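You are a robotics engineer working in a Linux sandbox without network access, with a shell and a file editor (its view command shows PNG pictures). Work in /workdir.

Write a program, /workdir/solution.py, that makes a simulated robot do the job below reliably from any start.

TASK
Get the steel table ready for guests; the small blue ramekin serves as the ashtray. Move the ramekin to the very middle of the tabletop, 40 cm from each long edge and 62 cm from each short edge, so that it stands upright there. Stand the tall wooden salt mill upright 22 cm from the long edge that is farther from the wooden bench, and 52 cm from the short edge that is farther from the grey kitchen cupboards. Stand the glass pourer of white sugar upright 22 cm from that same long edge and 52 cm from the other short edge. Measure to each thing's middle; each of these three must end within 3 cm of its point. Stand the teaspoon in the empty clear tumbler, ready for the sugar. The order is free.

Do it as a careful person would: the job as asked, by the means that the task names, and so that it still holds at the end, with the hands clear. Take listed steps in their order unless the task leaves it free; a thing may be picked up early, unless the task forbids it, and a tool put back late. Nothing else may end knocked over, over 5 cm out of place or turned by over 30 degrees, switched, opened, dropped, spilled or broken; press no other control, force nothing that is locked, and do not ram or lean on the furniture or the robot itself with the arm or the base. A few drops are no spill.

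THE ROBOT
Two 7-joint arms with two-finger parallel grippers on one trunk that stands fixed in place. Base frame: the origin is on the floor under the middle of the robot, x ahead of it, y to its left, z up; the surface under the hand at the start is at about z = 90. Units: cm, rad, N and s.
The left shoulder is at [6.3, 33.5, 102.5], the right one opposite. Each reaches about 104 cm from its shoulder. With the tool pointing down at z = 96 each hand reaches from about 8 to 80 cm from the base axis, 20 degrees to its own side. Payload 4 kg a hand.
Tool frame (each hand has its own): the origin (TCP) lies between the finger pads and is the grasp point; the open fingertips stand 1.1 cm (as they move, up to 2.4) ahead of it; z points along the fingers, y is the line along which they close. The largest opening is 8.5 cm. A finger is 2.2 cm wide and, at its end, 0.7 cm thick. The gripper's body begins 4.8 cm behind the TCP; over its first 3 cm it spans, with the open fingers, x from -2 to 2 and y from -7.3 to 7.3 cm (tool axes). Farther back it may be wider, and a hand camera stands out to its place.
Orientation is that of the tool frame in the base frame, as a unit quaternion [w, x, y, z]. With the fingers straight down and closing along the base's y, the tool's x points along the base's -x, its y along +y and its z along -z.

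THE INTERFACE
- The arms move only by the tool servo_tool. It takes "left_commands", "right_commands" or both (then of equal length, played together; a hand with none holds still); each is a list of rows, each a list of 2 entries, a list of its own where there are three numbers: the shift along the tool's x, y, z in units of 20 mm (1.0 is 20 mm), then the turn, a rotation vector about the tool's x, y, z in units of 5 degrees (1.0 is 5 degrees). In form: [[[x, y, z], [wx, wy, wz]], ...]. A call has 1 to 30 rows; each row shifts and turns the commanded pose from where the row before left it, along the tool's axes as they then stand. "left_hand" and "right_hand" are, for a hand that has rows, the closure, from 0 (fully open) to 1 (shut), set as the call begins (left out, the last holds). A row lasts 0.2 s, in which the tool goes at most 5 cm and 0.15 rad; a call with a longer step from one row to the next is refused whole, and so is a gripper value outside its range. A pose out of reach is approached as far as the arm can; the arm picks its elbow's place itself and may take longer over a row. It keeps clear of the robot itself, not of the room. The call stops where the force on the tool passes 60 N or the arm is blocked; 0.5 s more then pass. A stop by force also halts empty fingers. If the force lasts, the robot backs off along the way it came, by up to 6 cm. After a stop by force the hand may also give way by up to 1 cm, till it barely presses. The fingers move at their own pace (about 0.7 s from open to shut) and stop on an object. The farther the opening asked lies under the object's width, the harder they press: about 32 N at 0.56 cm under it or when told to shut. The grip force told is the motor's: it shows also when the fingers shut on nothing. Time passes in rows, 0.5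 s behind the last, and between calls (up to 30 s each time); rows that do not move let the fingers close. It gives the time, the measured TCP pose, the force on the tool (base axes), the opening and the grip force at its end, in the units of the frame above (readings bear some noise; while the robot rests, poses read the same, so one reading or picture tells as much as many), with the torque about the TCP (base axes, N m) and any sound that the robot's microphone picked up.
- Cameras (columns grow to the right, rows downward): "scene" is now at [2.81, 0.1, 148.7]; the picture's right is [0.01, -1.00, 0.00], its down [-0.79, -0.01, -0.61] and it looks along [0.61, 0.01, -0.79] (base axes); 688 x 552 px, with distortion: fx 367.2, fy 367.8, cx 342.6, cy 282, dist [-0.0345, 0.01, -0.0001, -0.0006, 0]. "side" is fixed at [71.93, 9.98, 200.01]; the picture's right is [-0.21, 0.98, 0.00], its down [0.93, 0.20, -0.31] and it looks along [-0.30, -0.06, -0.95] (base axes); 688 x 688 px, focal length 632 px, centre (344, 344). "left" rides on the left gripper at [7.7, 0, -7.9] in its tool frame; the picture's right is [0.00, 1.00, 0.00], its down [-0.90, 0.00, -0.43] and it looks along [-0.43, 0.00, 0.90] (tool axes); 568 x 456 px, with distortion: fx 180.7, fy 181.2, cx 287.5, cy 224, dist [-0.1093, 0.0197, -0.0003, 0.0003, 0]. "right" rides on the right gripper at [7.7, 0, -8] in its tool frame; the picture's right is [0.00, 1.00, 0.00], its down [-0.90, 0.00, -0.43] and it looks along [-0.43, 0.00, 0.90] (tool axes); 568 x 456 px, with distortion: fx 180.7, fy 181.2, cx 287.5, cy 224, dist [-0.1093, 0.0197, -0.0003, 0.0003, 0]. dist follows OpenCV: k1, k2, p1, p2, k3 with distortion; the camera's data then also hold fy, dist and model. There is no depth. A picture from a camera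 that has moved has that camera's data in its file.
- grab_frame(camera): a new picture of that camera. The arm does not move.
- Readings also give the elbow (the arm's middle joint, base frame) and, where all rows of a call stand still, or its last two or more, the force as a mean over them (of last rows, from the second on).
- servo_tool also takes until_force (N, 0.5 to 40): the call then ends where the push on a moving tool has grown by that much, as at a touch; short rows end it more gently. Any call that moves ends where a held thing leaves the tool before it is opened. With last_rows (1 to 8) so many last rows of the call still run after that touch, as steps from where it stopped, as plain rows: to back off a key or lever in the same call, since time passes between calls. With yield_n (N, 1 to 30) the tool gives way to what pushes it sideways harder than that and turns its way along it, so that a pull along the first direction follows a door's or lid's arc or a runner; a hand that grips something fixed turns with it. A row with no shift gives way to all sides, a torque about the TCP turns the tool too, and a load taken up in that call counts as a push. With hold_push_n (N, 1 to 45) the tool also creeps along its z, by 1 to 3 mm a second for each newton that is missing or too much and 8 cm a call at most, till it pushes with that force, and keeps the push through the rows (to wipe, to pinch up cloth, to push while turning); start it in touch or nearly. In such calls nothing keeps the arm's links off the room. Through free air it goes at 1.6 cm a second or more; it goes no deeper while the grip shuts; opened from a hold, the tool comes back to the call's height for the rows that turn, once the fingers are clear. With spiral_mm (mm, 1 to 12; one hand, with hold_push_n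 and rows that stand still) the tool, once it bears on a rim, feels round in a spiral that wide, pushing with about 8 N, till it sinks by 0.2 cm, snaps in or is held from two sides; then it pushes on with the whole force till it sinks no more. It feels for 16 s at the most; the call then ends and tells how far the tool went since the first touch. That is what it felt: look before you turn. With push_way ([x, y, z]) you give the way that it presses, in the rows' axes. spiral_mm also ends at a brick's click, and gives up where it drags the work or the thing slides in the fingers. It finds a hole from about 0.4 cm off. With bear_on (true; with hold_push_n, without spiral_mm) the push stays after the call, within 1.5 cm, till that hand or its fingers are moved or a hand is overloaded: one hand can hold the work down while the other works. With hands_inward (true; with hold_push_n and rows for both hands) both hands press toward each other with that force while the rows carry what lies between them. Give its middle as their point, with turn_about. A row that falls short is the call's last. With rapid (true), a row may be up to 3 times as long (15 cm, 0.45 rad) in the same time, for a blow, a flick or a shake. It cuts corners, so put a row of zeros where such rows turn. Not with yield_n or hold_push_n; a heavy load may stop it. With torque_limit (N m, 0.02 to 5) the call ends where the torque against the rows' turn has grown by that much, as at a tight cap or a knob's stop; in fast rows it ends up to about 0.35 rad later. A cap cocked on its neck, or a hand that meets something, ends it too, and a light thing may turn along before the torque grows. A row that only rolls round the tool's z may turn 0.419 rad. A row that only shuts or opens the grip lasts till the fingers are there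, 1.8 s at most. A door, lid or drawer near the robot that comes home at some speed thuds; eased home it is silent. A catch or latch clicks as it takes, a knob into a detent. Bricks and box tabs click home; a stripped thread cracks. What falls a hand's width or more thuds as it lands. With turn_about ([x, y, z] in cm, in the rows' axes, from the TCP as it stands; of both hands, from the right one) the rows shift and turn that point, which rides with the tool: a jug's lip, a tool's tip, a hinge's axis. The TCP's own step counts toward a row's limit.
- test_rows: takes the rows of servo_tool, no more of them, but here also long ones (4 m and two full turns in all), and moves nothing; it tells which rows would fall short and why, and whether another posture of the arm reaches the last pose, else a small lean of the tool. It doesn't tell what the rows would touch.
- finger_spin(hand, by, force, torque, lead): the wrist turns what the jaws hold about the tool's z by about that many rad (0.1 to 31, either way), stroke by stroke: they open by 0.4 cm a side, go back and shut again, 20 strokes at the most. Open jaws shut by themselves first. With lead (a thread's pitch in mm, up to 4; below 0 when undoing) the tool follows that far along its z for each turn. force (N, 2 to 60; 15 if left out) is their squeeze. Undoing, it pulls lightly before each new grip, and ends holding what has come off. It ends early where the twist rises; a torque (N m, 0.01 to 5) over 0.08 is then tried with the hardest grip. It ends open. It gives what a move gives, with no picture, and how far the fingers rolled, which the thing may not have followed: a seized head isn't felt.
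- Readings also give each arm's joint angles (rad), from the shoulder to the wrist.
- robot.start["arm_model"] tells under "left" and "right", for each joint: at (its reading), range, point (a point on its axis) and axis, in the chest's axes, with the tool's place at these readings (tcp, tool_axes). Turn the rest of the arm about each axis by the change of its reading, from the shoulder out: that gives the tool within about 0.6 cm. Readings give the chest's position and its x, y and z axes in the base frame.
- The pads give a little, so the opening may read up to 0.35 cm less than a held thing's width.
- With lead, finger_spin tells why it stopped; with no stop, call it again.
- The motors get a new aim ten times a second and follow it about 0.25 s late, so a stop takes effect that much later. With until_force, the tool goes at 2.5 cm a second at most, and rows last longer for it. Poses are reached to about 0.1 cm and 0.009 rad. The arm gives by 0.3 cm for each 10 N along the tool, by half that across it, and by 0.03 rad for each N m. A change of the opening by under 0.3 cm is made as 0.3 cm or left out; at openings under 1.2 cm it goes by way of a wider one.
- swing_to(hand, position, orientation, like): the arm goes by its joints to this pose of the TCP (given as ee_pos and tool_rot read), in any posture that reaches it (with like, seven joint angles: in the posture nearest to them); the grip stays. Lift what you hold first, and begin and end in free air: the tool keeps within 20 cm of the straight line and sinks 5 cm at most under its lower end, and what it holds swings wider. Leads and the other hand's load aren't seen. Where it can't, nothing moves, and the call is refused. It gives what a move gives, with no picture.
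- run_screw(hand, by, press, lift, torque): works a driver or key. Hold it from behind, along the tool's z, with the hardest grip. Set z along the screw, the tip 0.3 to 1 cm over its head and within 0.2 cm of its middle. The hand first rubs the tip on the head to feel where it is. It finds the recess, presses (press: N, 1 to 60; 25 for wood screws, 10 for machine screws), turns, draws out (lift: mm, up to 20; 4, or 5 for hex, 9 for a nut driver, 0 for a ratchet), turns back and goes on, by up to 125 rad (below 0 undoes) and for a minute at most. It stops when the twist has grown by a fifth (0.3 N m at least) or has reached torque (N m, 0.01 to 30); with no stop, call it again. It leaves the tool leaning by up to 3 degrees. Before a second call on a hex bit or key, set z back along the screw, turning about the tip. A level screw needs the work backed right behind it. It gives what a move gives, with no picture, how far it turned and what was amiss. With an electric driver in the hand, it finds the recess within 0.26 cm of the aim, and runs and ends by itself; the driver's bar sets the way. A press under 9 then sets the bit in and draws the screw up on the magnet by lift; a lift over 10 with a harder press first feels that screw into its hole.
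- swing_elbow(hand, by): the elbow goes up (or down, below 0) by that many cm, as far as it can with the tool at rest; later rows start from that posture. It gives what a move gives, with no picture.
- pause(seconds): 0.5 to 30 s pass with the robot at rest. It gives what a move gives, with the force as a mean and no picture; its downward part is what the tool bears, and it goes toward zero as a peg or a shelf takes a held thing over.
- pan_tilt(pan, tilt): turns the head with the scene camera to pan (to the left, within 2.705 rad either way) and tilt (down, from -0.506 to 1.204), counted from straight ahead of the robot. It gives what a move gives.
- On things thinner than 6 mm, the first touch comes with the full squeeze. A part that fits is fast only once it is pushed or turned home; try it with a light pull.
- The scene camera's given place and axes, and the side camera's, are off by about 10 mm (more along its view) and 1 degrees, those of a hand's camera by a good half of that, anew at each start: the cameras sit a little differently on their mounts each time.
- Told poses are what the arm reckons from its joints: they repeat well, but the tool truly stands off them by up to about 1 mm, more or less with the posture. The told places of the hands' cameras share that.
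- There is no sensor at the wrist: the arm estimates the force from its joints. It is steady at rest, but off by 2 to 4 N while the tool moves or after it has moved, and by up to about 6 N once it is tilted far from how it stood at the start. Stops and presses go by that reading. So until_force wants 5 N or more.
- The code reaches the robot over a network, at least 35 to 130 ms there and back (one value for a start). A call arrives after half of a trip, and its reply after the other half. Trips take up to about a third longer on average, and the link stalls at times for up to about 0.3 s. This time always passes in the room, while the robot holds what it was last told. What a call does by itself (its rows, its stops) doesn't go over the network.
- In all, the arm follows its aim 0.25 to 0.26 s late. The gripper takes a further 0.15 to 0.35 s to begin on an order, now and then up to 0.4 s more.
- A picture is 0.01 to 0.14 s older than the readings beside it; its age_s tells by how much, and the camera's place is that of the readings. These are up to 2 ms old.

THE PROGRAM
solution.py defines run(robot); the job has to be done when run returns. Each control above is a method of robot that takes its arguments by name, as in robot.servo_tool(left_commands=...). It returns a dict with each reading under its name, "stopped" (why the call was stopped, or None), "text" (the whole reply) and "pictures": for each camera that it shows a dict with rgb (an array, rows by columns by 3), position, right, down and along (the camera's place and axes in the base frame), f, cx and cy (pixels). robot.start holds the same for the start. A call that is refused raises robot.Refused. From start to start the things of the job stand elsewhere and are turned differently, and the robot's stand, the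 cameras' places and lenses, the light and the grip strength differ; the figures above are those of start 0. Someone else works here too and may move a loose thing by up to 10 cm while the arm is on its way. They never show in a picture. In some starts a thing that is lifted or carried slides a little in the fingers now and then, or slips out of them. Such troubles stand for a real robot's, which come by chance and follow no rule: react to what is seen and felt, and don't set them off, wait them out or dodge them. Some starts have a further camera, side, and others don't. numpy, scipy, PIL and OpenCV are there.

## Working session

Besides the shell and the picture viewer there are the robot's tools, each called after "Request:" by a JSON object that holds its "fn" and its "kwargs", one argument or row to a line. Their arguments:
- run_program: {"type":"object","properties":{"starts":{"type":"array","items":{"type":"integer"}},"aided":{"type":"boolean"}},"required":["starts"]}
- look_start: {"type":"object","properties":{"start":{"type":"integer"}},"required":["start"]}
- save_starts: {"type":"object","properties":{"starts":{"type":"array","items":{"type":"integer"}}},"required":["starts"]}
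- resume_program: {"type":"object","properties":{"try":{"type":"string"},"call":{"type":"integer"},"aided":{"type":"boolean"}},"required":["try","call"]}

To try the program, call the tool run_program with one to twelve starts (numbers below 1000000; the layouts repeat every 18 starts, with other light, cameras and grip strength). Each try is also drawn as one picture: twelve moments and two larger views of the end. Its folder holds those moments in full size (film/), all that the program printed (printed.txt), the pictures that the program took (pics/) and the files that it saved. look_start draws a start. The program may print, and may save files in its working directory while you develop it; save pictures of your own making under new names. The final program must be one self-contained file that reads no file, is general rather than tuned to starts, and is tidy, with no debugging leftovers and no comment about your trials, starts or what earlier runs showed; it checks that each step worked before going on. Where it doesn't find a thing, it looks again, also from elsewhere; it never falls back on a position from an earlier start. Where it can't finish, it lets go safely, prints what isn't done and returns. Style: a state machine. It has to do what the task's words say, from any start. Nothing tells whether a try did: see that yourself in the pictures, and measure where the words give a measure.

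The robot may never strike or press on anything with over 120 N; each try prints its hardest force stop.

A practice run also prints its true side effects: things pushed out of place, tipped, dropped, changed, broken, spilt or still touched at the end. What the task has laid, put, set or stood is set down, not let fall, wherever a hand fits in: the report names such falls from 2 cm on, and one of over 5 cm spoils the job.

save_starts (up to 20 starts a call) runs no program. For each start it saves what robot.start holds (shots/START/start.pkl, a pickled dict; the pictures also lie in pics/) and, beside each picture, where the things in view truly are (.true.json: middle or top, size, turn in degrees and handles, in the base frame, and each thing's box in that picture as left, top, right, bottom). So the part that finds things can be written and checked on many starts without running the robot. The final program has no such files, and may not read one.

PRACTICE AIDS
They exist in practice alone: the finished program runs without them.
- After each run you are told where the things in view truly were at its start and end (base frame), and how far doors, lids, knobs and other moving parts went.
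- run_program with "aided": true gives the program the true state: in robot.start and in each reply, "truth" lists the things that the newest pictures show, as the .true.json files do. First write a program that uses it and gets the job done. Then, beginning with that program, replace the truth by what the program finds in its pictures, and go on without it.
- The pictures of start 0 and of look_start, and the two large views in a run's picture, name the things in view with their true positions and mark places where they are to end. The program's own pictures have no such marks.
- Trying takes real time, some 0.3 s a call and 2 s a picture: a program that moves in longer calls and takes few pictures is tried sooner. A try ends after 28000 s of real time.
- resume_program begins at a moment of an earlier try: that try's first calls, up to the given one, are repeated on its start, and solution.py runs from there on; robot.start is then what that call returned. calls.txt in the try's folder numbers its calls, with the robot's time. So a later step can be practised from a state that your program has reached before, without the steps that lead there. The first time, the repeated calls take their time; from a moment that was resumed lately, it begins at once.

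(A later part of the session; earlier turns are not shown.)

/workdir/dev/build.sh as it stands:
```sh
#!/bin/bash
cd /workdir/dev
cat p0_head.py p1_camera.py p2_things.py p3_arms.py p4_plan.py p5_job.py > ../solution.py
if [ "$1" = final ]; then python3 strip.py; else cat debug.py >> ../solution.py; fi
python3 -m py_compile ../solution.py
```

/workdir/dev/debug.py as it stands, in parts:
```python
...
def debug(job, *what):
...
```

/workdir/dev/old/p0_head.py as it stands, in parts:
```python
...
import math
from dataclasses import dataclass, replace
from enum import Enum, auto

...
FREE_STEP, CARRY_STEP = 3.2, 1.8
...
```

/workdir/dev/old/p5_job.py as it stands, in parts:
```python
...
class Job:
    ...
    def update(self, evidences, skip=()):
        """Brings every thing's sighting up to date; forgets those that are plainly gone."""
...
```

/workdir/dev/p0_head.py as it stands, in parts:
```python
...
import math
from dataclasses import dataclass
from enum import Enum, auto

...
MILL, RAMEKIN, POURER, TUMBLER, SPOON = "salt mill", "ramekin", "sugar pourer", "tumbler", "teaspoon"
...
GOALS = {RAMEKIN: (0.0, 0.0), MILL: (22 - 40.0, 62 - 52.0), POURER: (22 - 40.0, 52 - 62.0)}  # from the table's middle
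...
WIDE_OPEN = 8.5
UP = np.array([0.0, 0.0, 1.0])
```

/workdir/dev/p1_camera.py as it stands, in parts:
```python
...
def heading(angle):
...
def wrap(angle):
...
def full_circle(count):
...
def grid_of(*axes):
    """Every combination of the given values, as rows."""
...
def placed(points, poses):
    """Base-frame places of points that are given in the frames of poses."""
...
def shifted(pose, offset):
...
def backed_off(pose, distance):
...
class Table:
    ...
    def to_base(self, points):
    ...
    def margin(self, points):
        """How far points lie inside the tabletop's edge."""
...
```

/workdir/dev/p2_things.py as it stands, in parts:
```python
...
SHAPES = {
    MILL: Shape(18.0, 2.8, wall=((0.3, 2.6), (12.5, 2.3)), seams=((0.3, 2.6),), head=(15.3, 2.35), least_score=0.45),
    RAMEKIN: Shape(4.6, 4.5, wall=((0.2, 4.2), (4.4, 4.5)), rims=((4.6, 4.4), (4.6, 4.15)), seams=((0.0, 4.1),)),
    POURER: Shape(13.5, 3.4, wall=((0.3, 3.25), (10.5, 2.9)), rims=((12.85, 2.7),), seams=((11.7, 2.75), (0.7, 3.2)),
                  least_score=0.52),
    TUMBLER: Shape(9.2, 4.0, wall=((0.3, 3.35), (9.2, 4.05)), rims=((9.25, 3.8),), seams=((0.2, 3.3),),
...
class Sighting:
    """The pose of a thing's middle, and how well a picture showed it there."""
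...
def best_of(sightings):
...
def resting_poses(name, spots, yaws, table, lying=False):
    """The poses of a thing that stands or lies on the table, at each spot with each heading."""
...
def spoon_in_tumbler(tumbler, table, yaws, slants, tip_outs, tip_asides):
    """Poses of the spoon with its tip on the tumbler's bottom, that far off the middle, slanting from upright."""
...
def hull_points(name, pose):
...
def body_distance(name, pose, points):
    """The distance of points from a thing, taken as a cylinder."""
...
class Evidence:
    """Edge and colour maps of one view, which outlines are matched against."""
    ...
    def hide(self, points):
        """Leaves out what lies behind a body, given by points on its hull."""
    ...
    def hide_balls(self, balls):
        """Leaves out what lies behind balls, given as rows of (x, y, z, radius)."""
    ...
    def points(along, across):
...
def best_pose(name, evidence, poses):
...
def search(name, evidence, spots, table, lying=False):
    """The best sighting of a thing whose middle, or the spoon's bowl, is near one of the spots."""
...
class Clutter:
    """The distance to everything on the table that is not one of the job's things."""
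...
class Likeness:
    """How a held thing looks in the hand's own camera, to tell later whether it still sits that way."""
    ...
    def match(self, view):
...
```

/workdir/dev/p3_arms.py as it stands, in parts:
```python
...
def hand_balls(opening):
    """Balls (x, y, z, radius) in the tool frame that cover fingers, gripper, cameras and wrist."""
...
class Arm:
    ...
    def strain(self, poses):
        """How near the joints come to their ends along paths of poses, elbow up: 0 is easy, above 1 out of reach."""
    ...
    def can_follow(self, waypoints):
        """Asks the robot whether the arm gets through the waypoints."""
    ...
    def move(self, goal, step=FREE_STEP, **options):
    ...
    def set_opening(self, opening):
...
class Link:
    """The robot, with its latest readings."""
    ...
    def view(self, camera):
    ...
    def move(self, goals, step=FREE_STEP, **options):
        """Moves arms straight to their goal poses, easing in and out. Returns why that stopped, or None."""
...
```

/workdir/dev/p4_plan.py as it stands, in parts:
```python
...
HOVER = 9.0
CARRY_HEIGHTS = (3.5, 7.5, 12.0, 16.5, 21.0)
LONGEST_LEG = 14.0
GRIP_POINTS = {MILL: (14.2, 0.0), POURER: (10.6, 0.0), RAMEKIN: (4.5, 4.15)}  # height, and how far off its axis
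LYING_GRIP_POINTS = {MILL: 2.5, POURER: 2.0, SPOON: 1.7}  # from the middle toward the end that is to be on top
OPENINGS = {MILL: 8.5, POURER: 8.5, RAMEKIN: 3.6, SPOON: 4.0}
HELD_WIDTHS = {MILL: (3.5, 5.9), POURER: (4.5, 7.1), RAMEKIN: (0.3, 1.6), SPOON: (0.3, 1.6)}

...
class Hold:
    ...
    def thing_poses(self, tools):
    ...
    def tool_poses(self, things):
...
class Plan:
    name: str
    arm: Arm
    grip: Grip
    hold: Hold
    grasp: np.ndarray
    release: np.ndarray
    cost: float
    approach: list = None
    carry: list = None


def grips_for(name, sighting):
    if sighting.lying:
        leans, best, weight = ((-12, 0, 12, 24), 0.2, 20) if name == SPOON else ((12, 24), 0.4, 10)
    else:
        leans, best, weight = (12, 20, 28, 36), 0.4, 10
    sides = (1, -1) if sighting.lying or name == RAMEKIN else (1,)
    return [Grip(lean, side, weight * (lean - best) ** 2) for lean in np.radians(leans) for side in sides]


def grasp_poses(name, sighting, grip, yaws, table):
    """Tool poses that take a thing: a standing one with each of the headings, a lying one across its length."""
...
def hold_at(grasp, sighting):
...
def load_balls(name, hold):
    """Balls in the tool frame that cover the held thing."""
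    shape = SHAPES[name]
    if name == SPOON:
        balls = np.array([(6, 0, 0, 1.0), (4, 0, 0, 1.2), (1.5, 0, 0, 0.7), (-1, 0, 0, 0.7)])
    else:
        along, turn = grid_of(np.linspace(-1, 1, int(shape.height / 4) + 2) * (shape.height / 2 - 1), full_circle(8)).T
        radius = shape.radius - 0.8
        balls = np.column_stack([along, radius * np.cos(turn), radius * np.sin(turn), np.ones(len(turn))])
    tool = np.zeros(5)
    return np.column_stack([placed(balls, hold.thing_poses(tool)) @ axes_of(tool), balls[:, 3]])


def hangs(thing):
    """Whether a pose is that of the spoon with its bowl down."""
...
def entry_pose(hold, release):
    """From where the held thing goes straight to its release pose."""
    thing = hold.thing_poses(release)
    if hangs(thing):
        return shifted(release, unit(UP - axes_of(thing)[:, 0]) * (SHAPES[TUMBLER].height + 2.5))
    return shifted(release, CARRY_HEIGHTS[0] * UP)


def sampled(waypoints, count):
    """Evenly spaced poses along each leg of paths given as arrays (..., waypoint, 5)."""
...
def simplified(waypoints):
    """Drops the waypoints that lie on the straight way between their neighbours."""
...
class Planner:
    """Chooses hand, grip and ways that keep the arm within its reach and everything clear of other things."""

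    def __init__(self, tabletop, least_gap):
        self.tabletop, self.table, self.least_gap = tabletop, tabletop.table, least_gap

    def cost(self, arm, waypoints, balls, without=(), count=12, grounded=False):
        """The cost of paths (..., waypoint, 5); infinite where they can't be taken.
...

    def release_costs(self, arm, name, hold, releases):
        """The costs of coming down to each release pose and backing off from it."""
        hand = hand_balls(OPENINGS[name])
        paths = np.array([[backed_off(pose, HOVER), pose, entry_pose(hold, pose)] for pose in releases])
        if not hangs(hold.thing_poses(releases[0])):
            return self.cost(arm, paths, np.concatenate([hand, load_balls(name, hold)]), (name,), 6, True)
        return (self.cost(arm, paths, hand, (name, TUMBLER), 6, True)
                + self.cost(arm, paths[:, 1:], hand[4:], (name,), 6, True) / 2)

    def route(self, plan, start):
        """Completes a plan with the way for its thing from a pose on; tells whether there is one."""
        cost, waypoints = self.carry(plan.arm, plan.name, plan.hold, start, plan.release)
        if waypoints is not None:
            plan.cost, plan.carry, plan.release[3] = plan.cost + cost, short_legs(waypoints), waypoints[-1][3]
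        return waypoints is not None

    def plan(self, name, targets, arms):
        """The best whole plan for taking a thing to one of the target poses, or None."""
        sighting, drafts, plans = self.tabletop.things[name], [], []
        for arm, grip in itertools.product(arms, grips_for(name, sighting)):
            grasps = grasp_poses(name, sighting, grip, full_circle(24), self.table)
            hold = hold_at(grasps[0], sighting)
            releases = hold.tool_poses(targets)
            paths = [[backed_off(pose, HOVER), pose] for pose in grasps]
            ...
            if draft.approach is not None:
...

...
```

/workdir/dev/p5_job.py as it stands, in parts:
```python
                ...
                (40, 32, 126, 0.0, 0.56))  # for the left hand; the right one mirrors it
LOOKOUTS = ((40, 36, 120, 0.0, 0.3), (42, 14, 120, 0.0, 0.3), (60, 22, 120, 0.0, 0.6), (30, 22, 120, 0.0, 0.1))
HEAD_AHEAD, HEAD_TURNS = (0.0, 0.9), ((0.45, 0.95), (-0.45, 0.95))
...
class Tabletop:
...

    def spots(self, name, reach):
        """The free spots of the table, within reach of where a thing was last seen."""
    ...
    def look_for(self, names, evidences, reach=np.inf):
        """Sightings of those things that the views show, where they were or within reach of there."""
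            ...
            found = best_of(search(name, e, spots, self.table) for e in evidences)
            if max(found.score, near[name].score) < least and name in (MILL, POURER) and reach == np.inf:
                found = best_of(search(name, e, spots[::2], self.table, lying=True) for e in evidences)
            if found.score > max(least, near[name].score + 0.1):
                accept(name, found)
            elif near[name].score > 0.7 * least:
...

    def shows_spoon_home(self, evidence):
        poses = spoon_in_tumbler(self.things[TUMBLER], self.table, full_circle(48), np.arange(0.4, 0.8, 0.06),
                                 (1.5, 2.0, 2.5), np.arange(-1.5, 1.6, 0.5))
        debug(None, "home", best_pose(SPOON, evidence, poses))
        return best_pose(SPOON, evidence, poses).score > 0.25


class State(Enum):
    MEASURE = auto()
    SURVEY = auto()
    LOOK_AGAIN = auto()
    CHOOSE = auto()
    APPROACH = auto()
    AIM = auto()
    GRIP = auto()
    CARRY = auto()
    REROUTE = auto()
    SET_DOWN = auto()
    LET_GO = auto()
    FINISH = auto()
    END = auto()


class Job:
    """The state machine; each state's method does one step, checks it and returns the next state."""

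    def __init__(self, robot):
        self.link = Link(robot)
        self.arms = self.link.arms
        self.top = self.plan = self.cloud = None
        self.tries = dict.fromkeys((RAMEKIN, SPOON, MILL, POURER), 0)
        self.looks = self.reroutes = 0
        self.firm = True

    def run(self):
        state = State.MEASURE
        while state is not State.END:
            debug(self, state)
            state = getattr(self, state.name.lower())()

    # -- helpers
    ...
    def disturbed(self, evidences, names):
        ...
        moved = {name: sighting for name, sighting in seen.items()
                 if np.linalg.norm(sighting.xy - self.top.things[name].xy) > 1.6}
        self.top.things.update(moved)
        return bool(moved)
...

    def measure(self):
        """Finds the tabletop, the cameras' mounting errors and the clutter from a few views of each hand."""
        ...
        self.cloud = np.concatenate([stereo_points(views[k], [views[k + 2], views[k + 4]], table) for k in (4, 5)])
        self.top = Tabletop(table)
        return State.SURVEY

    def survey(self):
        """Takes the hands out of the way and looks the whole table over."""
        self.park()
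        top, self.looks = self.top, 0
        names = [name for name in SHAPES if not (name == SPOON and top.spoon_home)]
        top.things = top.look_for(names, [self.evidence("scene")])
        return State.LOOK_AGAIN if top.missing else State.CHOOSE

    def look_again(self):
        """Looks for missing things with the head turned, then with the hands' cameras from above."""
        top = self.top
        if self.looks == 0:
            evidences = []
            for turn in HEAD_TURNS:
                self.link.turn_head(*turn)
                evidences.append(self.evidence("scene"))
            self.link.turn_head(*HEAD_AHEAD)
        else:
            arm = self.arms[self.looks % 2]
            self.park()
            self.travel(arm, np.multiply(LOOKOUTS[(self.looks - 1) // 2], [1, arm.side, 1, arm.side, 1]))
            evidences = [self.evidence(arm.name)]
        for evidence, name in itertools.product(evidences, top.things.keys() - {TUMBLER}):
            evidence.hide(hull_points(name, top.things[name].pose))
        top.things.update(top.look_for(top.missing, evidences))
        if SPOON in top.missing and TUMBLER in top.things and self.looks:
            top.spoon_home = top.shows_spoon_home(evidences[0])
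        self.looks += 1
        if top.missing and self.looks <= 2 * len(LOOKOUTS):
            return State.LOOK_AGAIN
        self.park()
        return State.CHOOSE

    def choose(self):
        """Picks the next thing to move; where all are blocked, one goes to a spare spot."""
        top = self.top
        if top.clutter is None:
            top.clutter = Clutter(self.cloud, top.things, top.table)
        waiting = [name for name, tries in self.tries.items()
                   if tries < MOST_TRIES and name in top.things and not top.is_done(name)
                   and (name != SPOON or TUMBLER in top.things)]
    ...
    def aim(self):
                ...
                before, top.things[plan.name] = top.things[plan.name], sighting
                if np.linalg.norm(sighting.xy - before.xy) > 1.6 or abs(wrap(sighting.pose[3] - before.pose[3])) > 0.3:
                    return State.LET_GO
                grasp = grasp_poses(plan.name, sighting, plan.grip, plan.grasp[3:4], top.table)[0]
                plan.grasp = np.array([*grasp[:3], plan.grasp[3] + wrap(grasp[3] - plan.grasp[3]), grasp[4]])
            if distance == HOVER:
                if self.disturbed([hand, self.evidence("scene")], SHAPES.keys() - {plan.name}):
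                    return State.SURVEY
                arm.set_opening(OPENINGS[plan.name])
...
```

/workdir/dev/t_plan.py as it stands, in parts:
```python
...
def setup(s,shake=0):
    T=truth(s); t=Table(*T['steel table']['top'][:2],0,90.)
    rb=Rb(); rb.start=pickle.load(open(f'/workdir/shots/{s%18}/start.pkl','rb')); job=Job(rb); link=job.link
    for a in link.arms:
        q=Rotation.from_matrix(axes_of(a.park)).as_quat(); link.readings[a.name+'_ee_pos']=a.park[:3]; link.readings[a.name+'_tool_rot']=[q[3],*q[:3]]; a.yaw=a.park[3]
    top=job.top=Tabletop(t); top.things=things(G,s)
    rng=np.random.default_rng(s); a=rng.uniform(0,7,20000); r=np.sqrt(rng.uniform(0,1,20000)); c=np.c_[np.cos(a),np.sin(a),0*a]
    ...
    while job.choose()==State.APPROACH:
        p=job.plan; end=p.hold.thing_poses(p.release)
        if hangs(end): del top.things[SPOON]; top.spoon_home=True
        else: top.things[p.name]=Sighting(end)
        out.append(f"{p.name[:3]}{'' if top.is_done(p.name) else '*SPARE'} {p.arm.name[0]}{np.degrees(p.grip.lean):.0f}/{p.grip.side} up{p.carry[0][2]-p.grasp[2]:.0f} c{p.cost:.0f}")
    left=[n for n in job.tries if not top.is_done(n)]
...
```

```bash
cd /workdir/dev; cp p4_plan.py p5_job.py p2_things.py old/; python3 - <<'EOF'
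s=open('p4_plan.py').read()
s=s.replace('''HELD_WIDTHS = {''','''RELEASE_OPENINGS = {**OPENINGS, SPOON: 2.4}
HELD_WIDTHS = {''')
s=s.replace('''leans, best, weight = ((-12, 0, 12, 24), 0.2, 20) if name == SPOON''','''leans, best, weight = ((-12, 0, 10, 20), 0.1, 40) if name == SPOON''')
s=s.replace('''        balls = np.array([(6, 0, 0, 1.0), (4, 0, 0, 1.2), (1.5, 0, 0, 0.7), (-1, 0, 0, 0.7)])
''','''        balls = np.array([(6, 0, 0, 1.0), (4, 0, 0, 1.2), (1.5, 0, 0, 0.7), (-4.5, 0, 0, 0.6), (-6.5, 0, 0, 0.6)])
''')
s=s.replace("(SHAPES[TUMBLER].height + 2.5))","(SHAPES[TUMBLER].height + 2.8))")
a=s.index("    def release_costs("); b=s.index("    def route(")
s=s[:a]+'''    def rim_gaps(self, tools):
        """How far the hand stays from the tumbler's wall in each pose."""
        hand, shape = hand_balls(RELEASE_OPENINGS[SPOON]), SHAPES[TUMBLER]
        centres = placed(hand, tools) - np.append(self.tabletop.things[TUMBLER].xy, self.table.z + shape.height)
        beside = np.hypot(centres[..., 0], centres[..., 1]) - shape.radius
        return np.min(np.hypot(beside, np.maximum(centres[..., 2], 0)) - hand[:, 3], -1)

    def releases(self, arm, name, hold, targets):
        """Tool poses that let go at the targets, with the costs of coming down to each and backing off from it.

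        The spoon goes as deep into the tumbler as the hand's room over the rim allows."""
        releases, balls = hold.tool_poses(targets), hand_balls(RELEASE_OPENINGS[name])
        without, raised = (name,), np.zeros(len(targets))
        if hangs(targets[0]):
            without += (TUMBLER,)
            for _ in range(10):
                raised += 0.2 * (self.rim_gaps(releases + np.outer(raised, [0, 0, 1, 0, 0])) < 0.3)
            releases[:, 2] += raised
        else:
            balls = np.concatenate([balls, load_balls(name, hold)])
        paths = [[backed_off(pose, HOVER), pose, entry_pose(hold, pose)] for pose in releases]
        return releases, self.cost(arm, paths, balls, without, 6, True) + np.where(raised < 1.7, 3 * raised, np.inf)

'''+s[b:]
a=s.index("    def plan(self")
s=s[:a]+'''    def plans(self, name, targets):
        """Whole plans for taking a thing to one of the target poses, the cheapest first."""
        sighting, drafts, plans = self.tabletop.things[name], [], []
        for arm, grip in itertools.product(self.arms if len(targets) else [], grips_for(name, sighting)):
            grasps = grasp_poses(name, sighting, grip, full_circle(24), self.table)
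            hold = hold_at(grasps[0], sighting)
            releases, costs = self.releases(arm, name, hold, targets)
            paths = [[backed_off(pose, HOVER), pose] for pose in grasps]
            costs = costs + grip.cost + self.cost(arm, paths, hand_balls(OPENINGS[name]), (name,), 6, True)[:, None]
            for index in np.argsort(costs + np.abs(wrap(grasps[:, None, 3] - releases[:, 3])), None)[:9:4]:
                i, j = np.unravel_index(index, costs.shape)
                if np.isfinite(costs[i, j]):
                    drafts.append(Plan(name, arm, grip, hold, grasps[i].copy(), releases[j].copy(), costs[i, j]))
        for draft in sorted(drafts, key=lambda d: d.cost):
            draft.approach = self.travel(draft.arm, backed_off(draft.grasp, HOVER))
            if draft.approach is not None:
                draft.grasp[3] = draft.approach[-1][3]
                plans += [draft] * self.route(draft, draft.grasp)
            if len(plans) >= 5:
                break
        return sorted(plans, key=lambda p: p.cost)

    def onward_plans(self, plan, targets):
        """The same for a thing that is already in the hand."""
        if not len(targets):
            return []
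        start, (releases, costs) = plan.arm.pose, self.releases(plan.arm, plan.name, plan.hold, targets)
        way = np.abs(wrap(releases[:, 3] - start[3])) + np.linalg.norm(releases[:, :2] - start[:2], axis=1)
        drafts = [Plan(plan.name, plan.arm, plan.grip, plan.hold, start, releases[k].copy(), costs[k], [])
                  for k in np.argsort(costs + way)[:16:3] if np.isfinite(costs[k])]
        return sorted((draft for draft in drafts if self.route(draft, start)), key=lambda p: p.cost + p.length / 2)

    def suppose(self, tabletop):
        return Planner(tabletop, self.arms, self.least_gap)

    def schedule(self, names, known):
        """The cost of doing the things in their best order, and the plans for the first of them.

        `known` keeps what has been worked out for each set of things still to do."""
        if frozenset(names) not in known:
            best = STUCK_COST * len(names), []
            for name in names:
                plans = self.plans(name, self.tabletop.targets(name))
                if plans:
                    rest = self.suppose(self.tabletop.after(plans[0])).schedule([n for n in names if n != name], known)
                    best = min(best, (plans[0].cost + rest[0], plans), key=lambda option: option[0])
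                if best[0] < EASY_COST * len(names):
                    break
            known[frozenset(names)] = best
        return known[frozenset(names)]

    def room_making_plans(self, names, movable):
        """Plans that take another thing out of the way of one that is stuck, or else that one to a freer spot."""
        top = self.tabletop
        for name, other in itertools.product(names, movable):
            freed = self.suppose(top.without(other)).plans(name, top.targets(name)) if other != name else []
            if freed:
                yield from self.plans(other, top.spare_targets(other, top.things[other].xy, freed[0].swept()))
        for name in names:
            yield from self.plans(name, top.spare_targets(name, top.table.to_base([-28, 0, 0])[:2]))


def first_followed(plans):
    """The first plan that the robot itself finds within its reach."""
    for plan in plans:
        waypoints = [*plan.approach, *simplified([plan.grasp, *plan.carry]), plan.release]
        if plan.arm.can_follow([*waypoints, backed_off(plan.release, HOVER)]):
            return plan
    return None
'''
s=s.replace('''    def __init__(self, tabletop, least_gap):
        self.tabletop, self.table, self.least_gap = tabletop, tabletop.table, least_gap
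''','''    def __init__(self, tabletop, arms, least_gap):
        self.tabletop, self.table, self.arms, self.least_gap = tabletop, tabletop.table, arms, least_gap
''')
s=s.replace('''    carry: list = None
''','''    carry: list = None

    @property
    def length(self):
        return np.linalg.norm((self.release - self.grasp)[:2])

    def swept(self):
        """Balls in the base frame that cover hand and load along the whole way."""
        way = [backed_off(self.grasp, HOVER), self.grasp, *self.carry, self.release, backed_off(self.release, HOVER)]
        balls = np.concatenate([hand_balls(OPENINGS[self.name]), load_balls(self.name, self.hold)])
        centres = placed(balls, sampled(np.array(way), 4))
        return np.column_stack([centres.reshape(-1, 3), np.tile(balls[:, 3], len(centres))])
''')
s=s.replace("LONGEST_LEG = 14.0\n","LONGEST_LEG = 14.0\nEASY_COST, STUCK_COST = 7.0, 300.0\n")
open('p4_plan.py','w').write(s)

s=open('p5_job.py').read()
a=s.index("LOOKOUTS ="); b=s.index("    def spots(")
s=s[:a]+'''LOOKOUTS = ((-28, 14), (-28, -14), (-28, 42), (-28, -42), (-6, -42), (-6, -14), (-6, 14), (-6, 42))  # on the table
HEAD_AHEAD, HEAD_TURNS = (0.0, 0.9), ((0.45, 0.95), (-0.45, 0.95))
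MOST_TRIES, MOST_REROUTES, MOST_REFUSALS = 10, 6, 3


@dataclass
class Tabletop:
    """What is known of the table: where it stands, the job's things on it, and the clutter."""
    table: Table
    things: dict
    spoon_home: bool = False
    clutter: Clutter = None

    @property
    def wanted(self):
        return [name for name in SHAPES if not (name == SPOON and self.spoon_home)]

    @property
    def missing(self):
        return [name for name in self.wanted if name not in self.things]

    def without(self, name):
        return replace(self, things={other: sighting for other, sighting in self.things.items() if other != name})

    def after(self, plan):
        """The table as it will be once a plan has been carried out."""
        pose = plan.hold.thing_poses(plan.release)
        if hangs(pose):
            return replace(self.without(SPOON), spoon_home=True)
        return replace(self, things={**self.things, plan.name: Sighting(pose)})

    def goal(self, name):
        return self.table.to_base([*GOALS[name], 0])[:2]

    def is_done(self, name, tolerance=1.6):
        if name == SPOON:
            return self.spoon_home and TUMBLER in self.things
        sighting = self.things.get(name)
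        return bool(sighting and not sighting.lying and np.linalg.norm(sighting.xy - self.goal(name)) < tolerance)

    def gap(self, points, without):
        """The distance from points to the nearest thing or clutter."""
        gap = self.clutter.distance(points) if self.clutter else np.full(points.shape[:-1], 99.0)
        for name, sighting in self.things.items():
            if name not in without:
                gap = np.minimum(gap, body_distance(name, sighting.pose, points))
                if name == TUMBLER and self.spoon_home:
                    gap = np.minimum(gap, body_distance(name, sighting.pose, points - 3 * UP) - 2.5)
        return gap

    def targets(self, name):
        """The poses in which a thing may be let go at its goal."""
        if name != SPOON:
            return resting_poses(name, self.goal(name), full_circle(24), self.table)
        if TUMBLER not in self.things:
            return np.zeros((0, 5))
        return np.concatenate([spoon_in_tumbler(self.things[TUMBLER], self.table, full_circle(24), [slant],
                                                [4 * math.tan(slant)], [0]) for slant in (0.36, 0.48)])

    def spare_targets(self, name, near, keep_clear=()):
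        """Poses at a few free spots near a point, off the other things' goals and clear of the given balls."""
        shape = SHAPES[name]
        spots = np.append(near, self.table.z + 2) + grid_of(*[np.arange(-30.0, 31, 3)] * 2, [0.0])
        room = shape.height / 2 if name == SPOON else shape.radius
        free = (self.table.margin(spots) > room + 1.5) & (self.gap(spots, (name,)) > room + 2.5)
        for other in GOALS.keys() - {name}:
            free &= np.linalg.norm(spots[:, :2] - self.goal(other), axis=1) > room + 7
        for ball in keep_clear:
            if ball[2] - ball[3] < self.table.z + shape.height + 1:
                free &= np.linalg.norm(spots[:, :2] - ball[:2], axis=1) > room + ball[3] + 2
        spots = spots[free, :2]
        nearest = spots[np.argsort(np.linalg.norm(spots - near, axis=1))[:36:5]]
        return resting_poses(name, nearest, full_circle(24), self.table)

'''+s[b:]
s=s.replace('''            if max(found.score, near[name].score) < least and name in (MILL, POURER) and reach == np.inf:
                found = best_of(search(name, e, spots[::2], self.table, lying=True) for e in evidences)
''','''            if max(found.score, near[name].score) < least and name in (MILL, POURER) and reach == np.inf:
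                found = best_of(search(name, e, spots[::2], self.table, lying=True) for e in evidences)
                least += 0.12
''')
a=s.index("    def shows_spoon_home(")
s=s[:a]+'''    def shows_spoon_home(self, evidence):
        """Whether a hand's view shows the spoon standing in the tumbler, with either face up."""
        poses = np.concatenate([
            spoon_in_tumbler(self.things[TUMBLER], self.table, full_circle(60), face * np.arange(0.3, 0.8, 0.08),
                             face * np.arange(0, 2.6, 0.6), np.arange(-1.5, 1.6, 0.5)) for face in (1, -1)])
        debug(None, "home", best_pose(SPOON, evidence, poses))
        return best_pose(SPOON, evidence, poses).score > 0.23


class State(Enum):
    MEASURE = auto()
    SURVEY = auto()
    LOOK_AGAIN = auto()
    CHOOSE = auto()
    APPROACH = auto()
    AIM = auto()
    GRIP = auto()
    CARRY = auto()
    REROUTE = auto()
    SET_DOWN = auto()
    INSERT = auto()
    RISE = auto()
    LET_GO = auto()
    CHECK_SPOON = auto()
    FINISH = auto()
    END = auto()


class Job:
    """The state machine; each state's method does one step, checks it and returns the next state."""

    def __init__(self, robot):
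        self.link = Link(robot)
        self.arms = self.link.arms
        self.top = self.cloud = self.plan = self.likeness = None
        self.tries = dict.fromkeys((SPOON, RAMEKIN, MILL, POURER), 0)
        self.lookouts, self.refuted = [], {}
        self.reroutes, self.firm = 0, True

    def run(self):
        state, refusals = State.MEASURE, 0
        while state is not State.END:
            debug(self, state)
            try:
                state = getattr(self, state.name.lower())()
            except self.link.robot.Refused as refusal:
                print("A call was refused:", refusal)
                refusals += 1
                if refusals > MOST_REFUSALS or self.top is None:
                    state = State.FINISH
                else:
                    state = State.REROUTE if self.holding() else State.SURVEY

    # -- helpers

    def planner(self, least_gap):
        return Planner(self.top, self.arms, least_gap)

    def evidence(self, camera):
        evidence = Evidence(self.link.view(camera), self.top.table)
        for arm in self.arms:
            if arm.name != camera:
                evidence.hide_balls(arm.balls())
        return evidence

    def disturbed(self, evidences, names):
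        """Notes which of the things clearly stand elsewhere now, and tells whether there are any."""
        things = self.top.things
        seen = self.top.look_for([name for name in SHAPES if name in names and name in things], evidences, 12)
        moved = {name: sighting for name, sighting in seen.items()
                 if np.linalg.norm(sighting.xy - things[name].xy) > 1.2
                 and sighting.score > SHAPES[name].least_score + 0.12}
        things.update(moved)
        return bool(moved)

    def holding(self):
        return bool(self.plan) and HELD_WIDTHS[self.plan.name][0] < self.plan.arm.opening < HELD_WIDTHS[self.plan.name][1]

    def load_pose(self):
        return self.plan.hold.thing_poses(self.plan.arm.pose)

    def slid(self, view):
        """Whether the held thing looks different in the hand's camera than it did at the last look."""
        before, self.likeness = self.likeness, Likeness(view, hull_points(self.plan.name, self.load_pose()))
        debug(self, "like", before and round(before.match(view), 2))
        return before is not None and self.plan.name != SPOON and before.match(view) < 0.65

    def note_left(self):
        """Takes the thing that was held to be on the table under the hand, until it has been seen."""
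        pose = self.load_pose()
        self.top.things[self.plan.name] = Sighting(resting_poses(self.plan.name, pose[:2], pose[3:4], self.top.table)[0])

    def travel(self, arm, goal):
        """Takes an empty hand to a pose over the top of everything. Returns why that stopped, or None."""
        route = self.planner(-1.0).travel(arm, goal)
        if route is None:
            route = [shifted(arm.pose, max(self.top.table.z + 27 - arm.pose[2], 0) * UP), goal]
        return next(filter(None, map(arm.move, route)), None)

    def park(self, arms):
        for arm in arms:
            if np.linalg.norm(arm.pose[:3] - arm.park[:3]) > 3 and self.travel(arm, arm.park):
                arm.move(shifted(arm.pose, 5 * UP))
                self.travel(arm, arm.park)

    def look_down_on(self, spot):
        """The view of the hand that gets its camera over a spot most easily."""
        poses = grid_of(spot[:1], spot[1:], [self.top.table.z + 27], full_circle(12), (0.1, 0.3, 0.5, 0.7))
        poses[:, :3] -= 6 * heading(poses[:, 3])
        strains = np.array([arm.strain(poses[:, None]) for arm in self.arms]) + 0.5 * np.abs(poses[:, 4] - 0.4)
        which, best = np.unravel_index(strains.argmin(), strains.shape)
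        self.park([self.arms[1 - which]])
        self.travel(self.arms[which], poses[best])
        return self.evidence(self.arms[which].name)

    # -- states

'''+s[s.index("    def measure("):s.index("    def survey(")].replace("Tabletop(table)","Tabletop(table, {})")+'''    def survey(self):
        """Takes the hands out of the way and looks the whole table over."""
        self.park(self.arms)
        top, before = self.top, self.top.things
        top.things = {name: sighting for name, sighting in top.look_for(top.wanted, [self.evidence("scene")]).items()
                      if np.linalg.norm(sighting.xy - self.refuted.get(name, np.inf)) > 2}
        self.lookouts = [before[name].xy for name in top.missing if name in before]
        self.lookouts += [top.table.to_base([*spot, 0])[:2] for spot in LOOKOUTS]
        return State.LOOK_AGAIN if top.missing else State.CHOOSE

    def look_again(self):
        """Looks for what is missing with a hand's camera, from over one spot after another."""
        top, evidence = self.top, self.look_down_on(self.lookouts.pop(0))
        for name in top.things.keys() - {TUMBLER}:
            evidence.hide(hull_points(name, top.things[name].pose))
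        top.things.update(top.look_for(top.missing, [evidence]))
        if top.missing and self.lookouts:
            return State.LOOK_AGAIN
        self.park(self.arms)
        return State.CHOOSE

    def choose(self):
        """Picks the next move: a thing to its goal or, where all are stuck, one to a spare spot."""
        top = self.top
        if top.clutter is None:
            top.clutter = Clutter(self.cloud, top.things, top.table)
        movable = [name for name, tries in self.tries.items() if tries < MOST_TRIES and name in top.things]
        waiting = [name for name in movable if not top.is_done(name) and len(top.targets(name))]
        for planner in (self.planner(0.6), self.planner(-0.4)):
            self.plan = first_followed(itertools.chain(
                planner.schedule(waiting, {})[1],
                (plan for name in waiting for plan in planner.plans(name, top.targets(name))),
                planner.room_making_plans(waiting, movable)))
            if self.plan:
                self.tries[self.plan.name] += 1
                self.reroutes, self.firm, self.likeness = 0, True, None
                debug(self, self.plan)
                return State.APPROACH
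        return State.FINISH

    def approach(self):
        """Brings the open hand over the thing, with a look round before it sinks."""
        plan, arm = self.plan, self.plan.arm
        if arm.move(plan.approach.pop(0)):
            return State.SURVEY
        if not plan.approach:
            return State.AIM
        if len(plan.approach) == 1 and self.disturbed([self.evidence(arm.name), self.evidence("scene")], SHAPES):
            return State.SURVEY
        return State.APPROACH

    def aim(self):
        """Measures the thing from close by, twice on the way in; it has to be where the plan expects it."""
        plan, arm, top = self.plan, self.plan.arm, self.top
        for distance in (HOVER, 5.5):
            if distance < HOVER:
                arm.set_opening(OPENINGS[plan.name])
                if arm.move(backed_off(plan.grasp, distance), 1.5):
                    return State.LET_GO
            hand, before = self.evidence(arm.name), top.things[plan.name]
            sighting = top.look_for([plan.name], [hand], 12).get(plan.name)
            if sighting is None:
                self.refuted[plan.name] = before.xy
                return State.LET_GO
            top.things[plan.name] = sighting
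            if np.linalg.norm(sighting.xy - before.xy) > 1.8 or abs(wrap(sighting.pose[3] - before.pose[3])) > 0.35:
                return State.LET_GO
            if distance == HOVER and self.disturbed([hand, self.evidence("scene")], SHAPES.keys() - {plan.name}):
                return State.SURVEY
            grasp = grasp_poses(plan.name, sighting, plan.grip, plan.grasp[3:4], top.table)[0]
            plan.grasp = np.array([*grasp[:3], plan.grasp[3] + wrap(grasp[3] - plan.grasp[3]), grasp[4]])
        return State.GRIP

    def grip(self):
        """Goes in gently and shuts the fingers; for the spoon they first feel for the table."""
        plan, arm = self.plan, self.plan.arm
        if plan.name == SPOON:
            arm.move(shifted(plan.grasp, 0.8 * UP), 0.5, until_force=9)
            arm.move(shifted(plan.grasp, -0.9 * UP), 0.12, until_force=6)
        else:
            arm.move(plan.grasp, 0.5, until_force=9)
        debug(self, "down", plan.grasp)
        if np.linalg.norm(arm.pose[:3] - plan.grasp[:3]) > 0.9:
            return State.LET_GO
        arm.set_opening(0)
        debug(self, "shut")
        if not self.holding():
            return State.LET_GO
        self.slid(self.link.view(arm.name))
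        del self.top.things[plan.name]
        self.refuted.pop(plan.name, None)
        plan.carry.insert(0, shifted(arm.pose, 2 * UP))
        return State.CARRY

    def carry(self):
        """One leg of the way, then a look at the load and at the other things."""
        plan, arm = self.plan, self.plan.arm
        stopped = arm.move(plan.carry.pop(0), CARRY_STEP)
        debug(self, "leg", stopped)
        evidences = [self.evidence(arm.name), self.evidence("scene")]
        if not self.holding():
            return State.RISE
        if self.slid(evidences[0].view) and plan.carry:
            self.firm, stopped = False, "the load slid"
        for evidence in evidences:
            evidence.hide(hull_points(plan.name, self.load_pose()))
        if self.disturbed(evidences, SHAPES) or stopped:
            return State.REROUTE
        if plan.carry:
            return State.CARRY
        return State.INSERT if hangs(plan.hold.thing_poses(plan.release)) else State.SET_DOWN

    def reroute(self):
        """Finds a new way for the held thing: to its goal while the grip is firm, or else to a spare spot."""
        top, plan = self.top, self.plan
        self.reroutes += 1
        choices = [top.spare_targets(plan.name, self.load_pose()[:2])] if self.reroutes <= MOST_REROUTES else []
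        if self.firm and self.reroutes <= MOST_REROUTES / 2:
            choices.insert(0, top.targets(plan.name))
        new_plan = first_followed(onward for targets in choices for least_gap in (0.6, -1.0)
                                  for onward in self.planner(least_gap).onward_plans(plan, targets))
        if new_plan:
            self.plan = new_plan
            debug(self, self.plan)
            return State.CARRY
        height = hull_points(plan.name, self.load_pose())[:, 2].min() - top.table.z
        plan.release = shifted(plan.arm.pose, -height * UP)
        return State.SET_DOWN

    def set_down(self):
        """Lowers the thing till the table bears it; a touch that comes early is felt for once more."""
        plan, arm = self.plan, self.plan.arm
        for _ in range(2):
            stopped = arm.move(shifted(plan.release, -1.2 * UP), 0.25, until_force=7)
            debug(self, "set", plan.release, stopped)
            if arm.pose[2] < plan.release[2] + 1:
                break
        self.note_left()
        return State.LET_GO

    def insert(self):
        """Lowers the spoon into the tumbler; if it meets something high up, it is drawn out for another try."""
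        plan, arm = self.plan, self.plan.arm
        entry = arm.pose
        stopped = arm.move(plan.release, 0.5, until_force=8)
        debug(self, "set", plan.release, stopped)
        if self.holding() and arm.pose[2] > plan.release[2] + 3.5:
            plan.carry, self.reroutes = [entry], self.reroutes + 1
            return State.CARRY if self.reroutes < 2 else State.REROUTE
        return State.LET_GO

    def rise(self):
        """After a thing has slipped out, lifts the shut fingers clear of it before they open."""
        arm = self.plan.arm
        print("The", self.plan.name, "slipped out of the fingers.")
        self.note_left()
        arm.move(shifted(arm.pose, 5 * UP), 1.5)
        return State.LET_GO

    def let_go(self):
        """Opens the fingers and backs off."""
        plan, arm = self.plan, self.plan.arm
        at_tumbler = plan.name == SPOON and hangs(self.load_pose())
        arm.set_opening(max(RELEASE_OPENINGS[plan.name], arm.opening))
        arm.move(backed_off(arm.pose, HOVER), 1.5)
        arm.set_opening(WIDE_OPEN)
        return State.CHECK_SPOON if at_tumbler and TUMBLER in self.top.things else State.SURVEY

    def check_spoon(self):
        """Looks whether the spoon stands in the tumbler: from where the hand is, then from above."""
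        top = self.top
        for from_above in (False, True):
            hand = self.look_down_on(top.things[TUMBLER].xy) if from_above else self.evidence(self.plan.arm.name)
            top.things.update(top.look_for([TUMBLER], [hand], 12))
            if top.shows_spoon_home(hand):
                self.top = replace(top.without(SPOON), spoon_home=True)
                break
        return State.SURVEY

    def finish(self):
        undone = [name for name in self.tries if not (self.top and self.top.is_done(name, 2.6))]
        print("Not done: " + ", ".join(undone) if undone else "The table is ready.")
        return State.END


def run(robot):
    Job(robot).run()
'''
open('p5_job.py','w').write(s)
s=open('p0_head.py').read().replace("import dataclass\n","import dataclass, replace\n"); open('p0_head.py','w').write(s)
s=open('t_plan.py').read().replace("Tabletop(t);","Tabletop(t,{});").replace("up{p.carry[0][2]-p.grasp[2]:.0f}","up{max(c[2] for c in p.carry)-p.grasp[2]:.0f}"); open('t_plan.py','w').write(s)
EOF
./build.sh; time python3 t_plan.py "range(18)"
```

```text
0 tea r10/1 up19 c8 | ram r20/1 up4 c0 | sal r20/1 up4 c0 | sug l20/1 up4 c1  4
1 tea l10/-1 up19 c8 | ram r20/-1 up4 c1 | sal r20/1 up4 c0 | sug l28/1 up4 c7  4
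2 tea r10/1 up19 c6 | ram r28/1 up4 c1 | sal r20/1 up4 c0 | sug l36/1 up4 c14  4
3 ram r20/1 up4 c6 | sal r20/1 up4 c5 | tea r0/-1 up19 c10 | sug r20/1 up4 c1  6
4 tea r10/1 up19 c7 | ram r28/-1 up4 c13 | sal l20/1 up4 c0 | sug l20/1 up4 c1  4
5 ram l28/-1 up4 c4 | sug l20/1 up4 c1 | tea r10/-1 up19 c8 | sal l28/1 up4 c1  17
6 tea r10/-1 up19 c7 | ram r20/-1 up4 c2 | sal r20/1 up4 c0 | sug l20/1 up4 c5  4
7 tea r10/1 up19 c9 | ram r20/-1 up4 c1 | sal r20/1 up4 c0 | sug r28/1 up4 c1  4
8 tea r10/1 up19 c9 | ram r20/-1 up4 c1 | sal l20/1 up4 c8 | sug l20/1 up4 c1  4
9 tea r10/1 up19 c8 | ram r20/1 up4 c2 | sal r20/1 up4 c0 | sug l20/1 up4 c2  4
10 tea r10/-1 up19 c7 | ram r28/1 up4 c2 | sug l36/1 up4 c17 | sal l20/1 up4 c1  6
11 tea l0/-1 up19 c9 | ram r20/1 up4 c1 | sal l20/1 up4 c0 | sug r20/1 up4 c1  4
12 tea r0/1 up22 c12 | ram r20/1 up4 c4 | sal r20/1 up4 c0 | sug l20/1 up4 c3  5
13 tea r10/1 up19 c8 | ram l20/-1 up4 c1 | sal l20/1 up4 c0 | sug r28/1 up4 c1  4
14 tea r0/-1 up19 c7 | ram r20/1 up4 c2 | sal l20/1 up4 c0 | sug l28/1 up4 c7  4
15 tea r10/1 up19 c7 | ram r28/-1 up4 c3 | sal r20/1 up4 c5 | sug l28/1 up4 c5  4
16 tea l10/-1 up19 c9 | ram r20/1 up4 c1 | sug l20/1 up4 c0 | sal r20/1 up4 c18  8
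17 tea r0/-1 up19 c9 | ram r28/1 up4 c2 | sal r20/1 up4 c2 | sug l20/1 up4 c13  5
real	1m39.192s
user	1m40.003s
sys	0m0.447s
```

```bash
cd /workdir/dev; python3 - <<'EOF'
s=open('p5_job.py').read()
def rep(a,b):
    global s
    assert s.count(a)==1,(s.count(a),a)
    s=s.replace(a,b)
rep("things[name].xy) > 1.2\n","things[name].xy) > 1.6\n")
rep('''            plan.carry, self.reroutes = [entry], self.reroutes + 1
            return State.CARRY if self.reroutes < 2 else State.REROUTE
''','''            arm.move(entry, 1.0)
            return State.REROUTE
''')
rep('''        self.reroutes, self.firm = 0, True

''','''        self.reroutes, self.firm, self.surveyed = 0, True, False

''')
rep('''        top, before = self.top, self.top.things
''','''        top, before, self.surveyed = self.top, self.top.things, True
''')
rep('''                self.reroutes, self.firm, self.likeness = 0, True, None
                debug(self, self.plan)
                return State.APPROACH
        return State.FINISH
''','''                self.reroutes, self.firm, self.likeness, self.surveyed = 0, True, None, False
                debug(self, self.plan)
                return State.APPROACH
        return State.FINISH if self.surveyed else State.SURVEY
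''')
rep('''        if arm.move(plan.approach.pop(0)):
''','''        self.park([other for other in self.arms if other is not arm])
        if arm.move(plan.approach.pop(0)):
''')
rep('''self.evidence("scene")], SHAPES):
            return State.SURVEY
''','''self.evidence("scene")], SHAPES):
            return State.CHOOSE
''')
rep('''            if np.linalg.norm(sighting.xy - before.xy) > 1.8 or abs(wrap(sighting.pose[3] - before.pose[3])) > 0.35:
                return State.LET_GO
            if distance == HOVER and self.disturbed([hand, self.evidence("scene")], SHAPES.keys() - {plan.name}):
                return State.SURVEY
''','''            if np.linalg.norm(sighting.xy - before.xy) > 1.6 or abs(wrap(sighting.pose[3] - before.pose[3])) > 0.3:
                arm.move(backed_off(plan.grasp, HOVER), 1.5)
                arm.set_opening(WIDE_OPEN)
                return State.CHOOSE
            if distance == HOVER and self.disturbed([hand, self.evidence("scene")], SHAPES.keys() - {plan.name}):
                return State.CHOOSE
''')
open('p5_job.py','w').write(s)
s=open('t_plan.py').read().replace("job=Job(rb);","job=Job(rb); job.surveyed=True;").replace("        p=job.plan;","        job.surveyed=True; p=job.plan;"); open('t_plan.py','w').write(s)
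EOF
./build.sh; python3 t_plan.py "range(3)" 1
```

```text
0 tea r10/1 up19 c8 | ram r20/1 up4 c0 | sal r20/1 up4 c1 | sug l20/1 up4 c1  4
1 tea r10/-1 up19 c9 | ram r20/-1 up4 c1 | sal r20/1 up4 c0 | sug l28/1 up4 c7  4
2 tea r10/1 up19 c6 | ram r28/1 up4 c2 | sal r20/1 up4 c0 | sug l36/1 up4 c14  5
```

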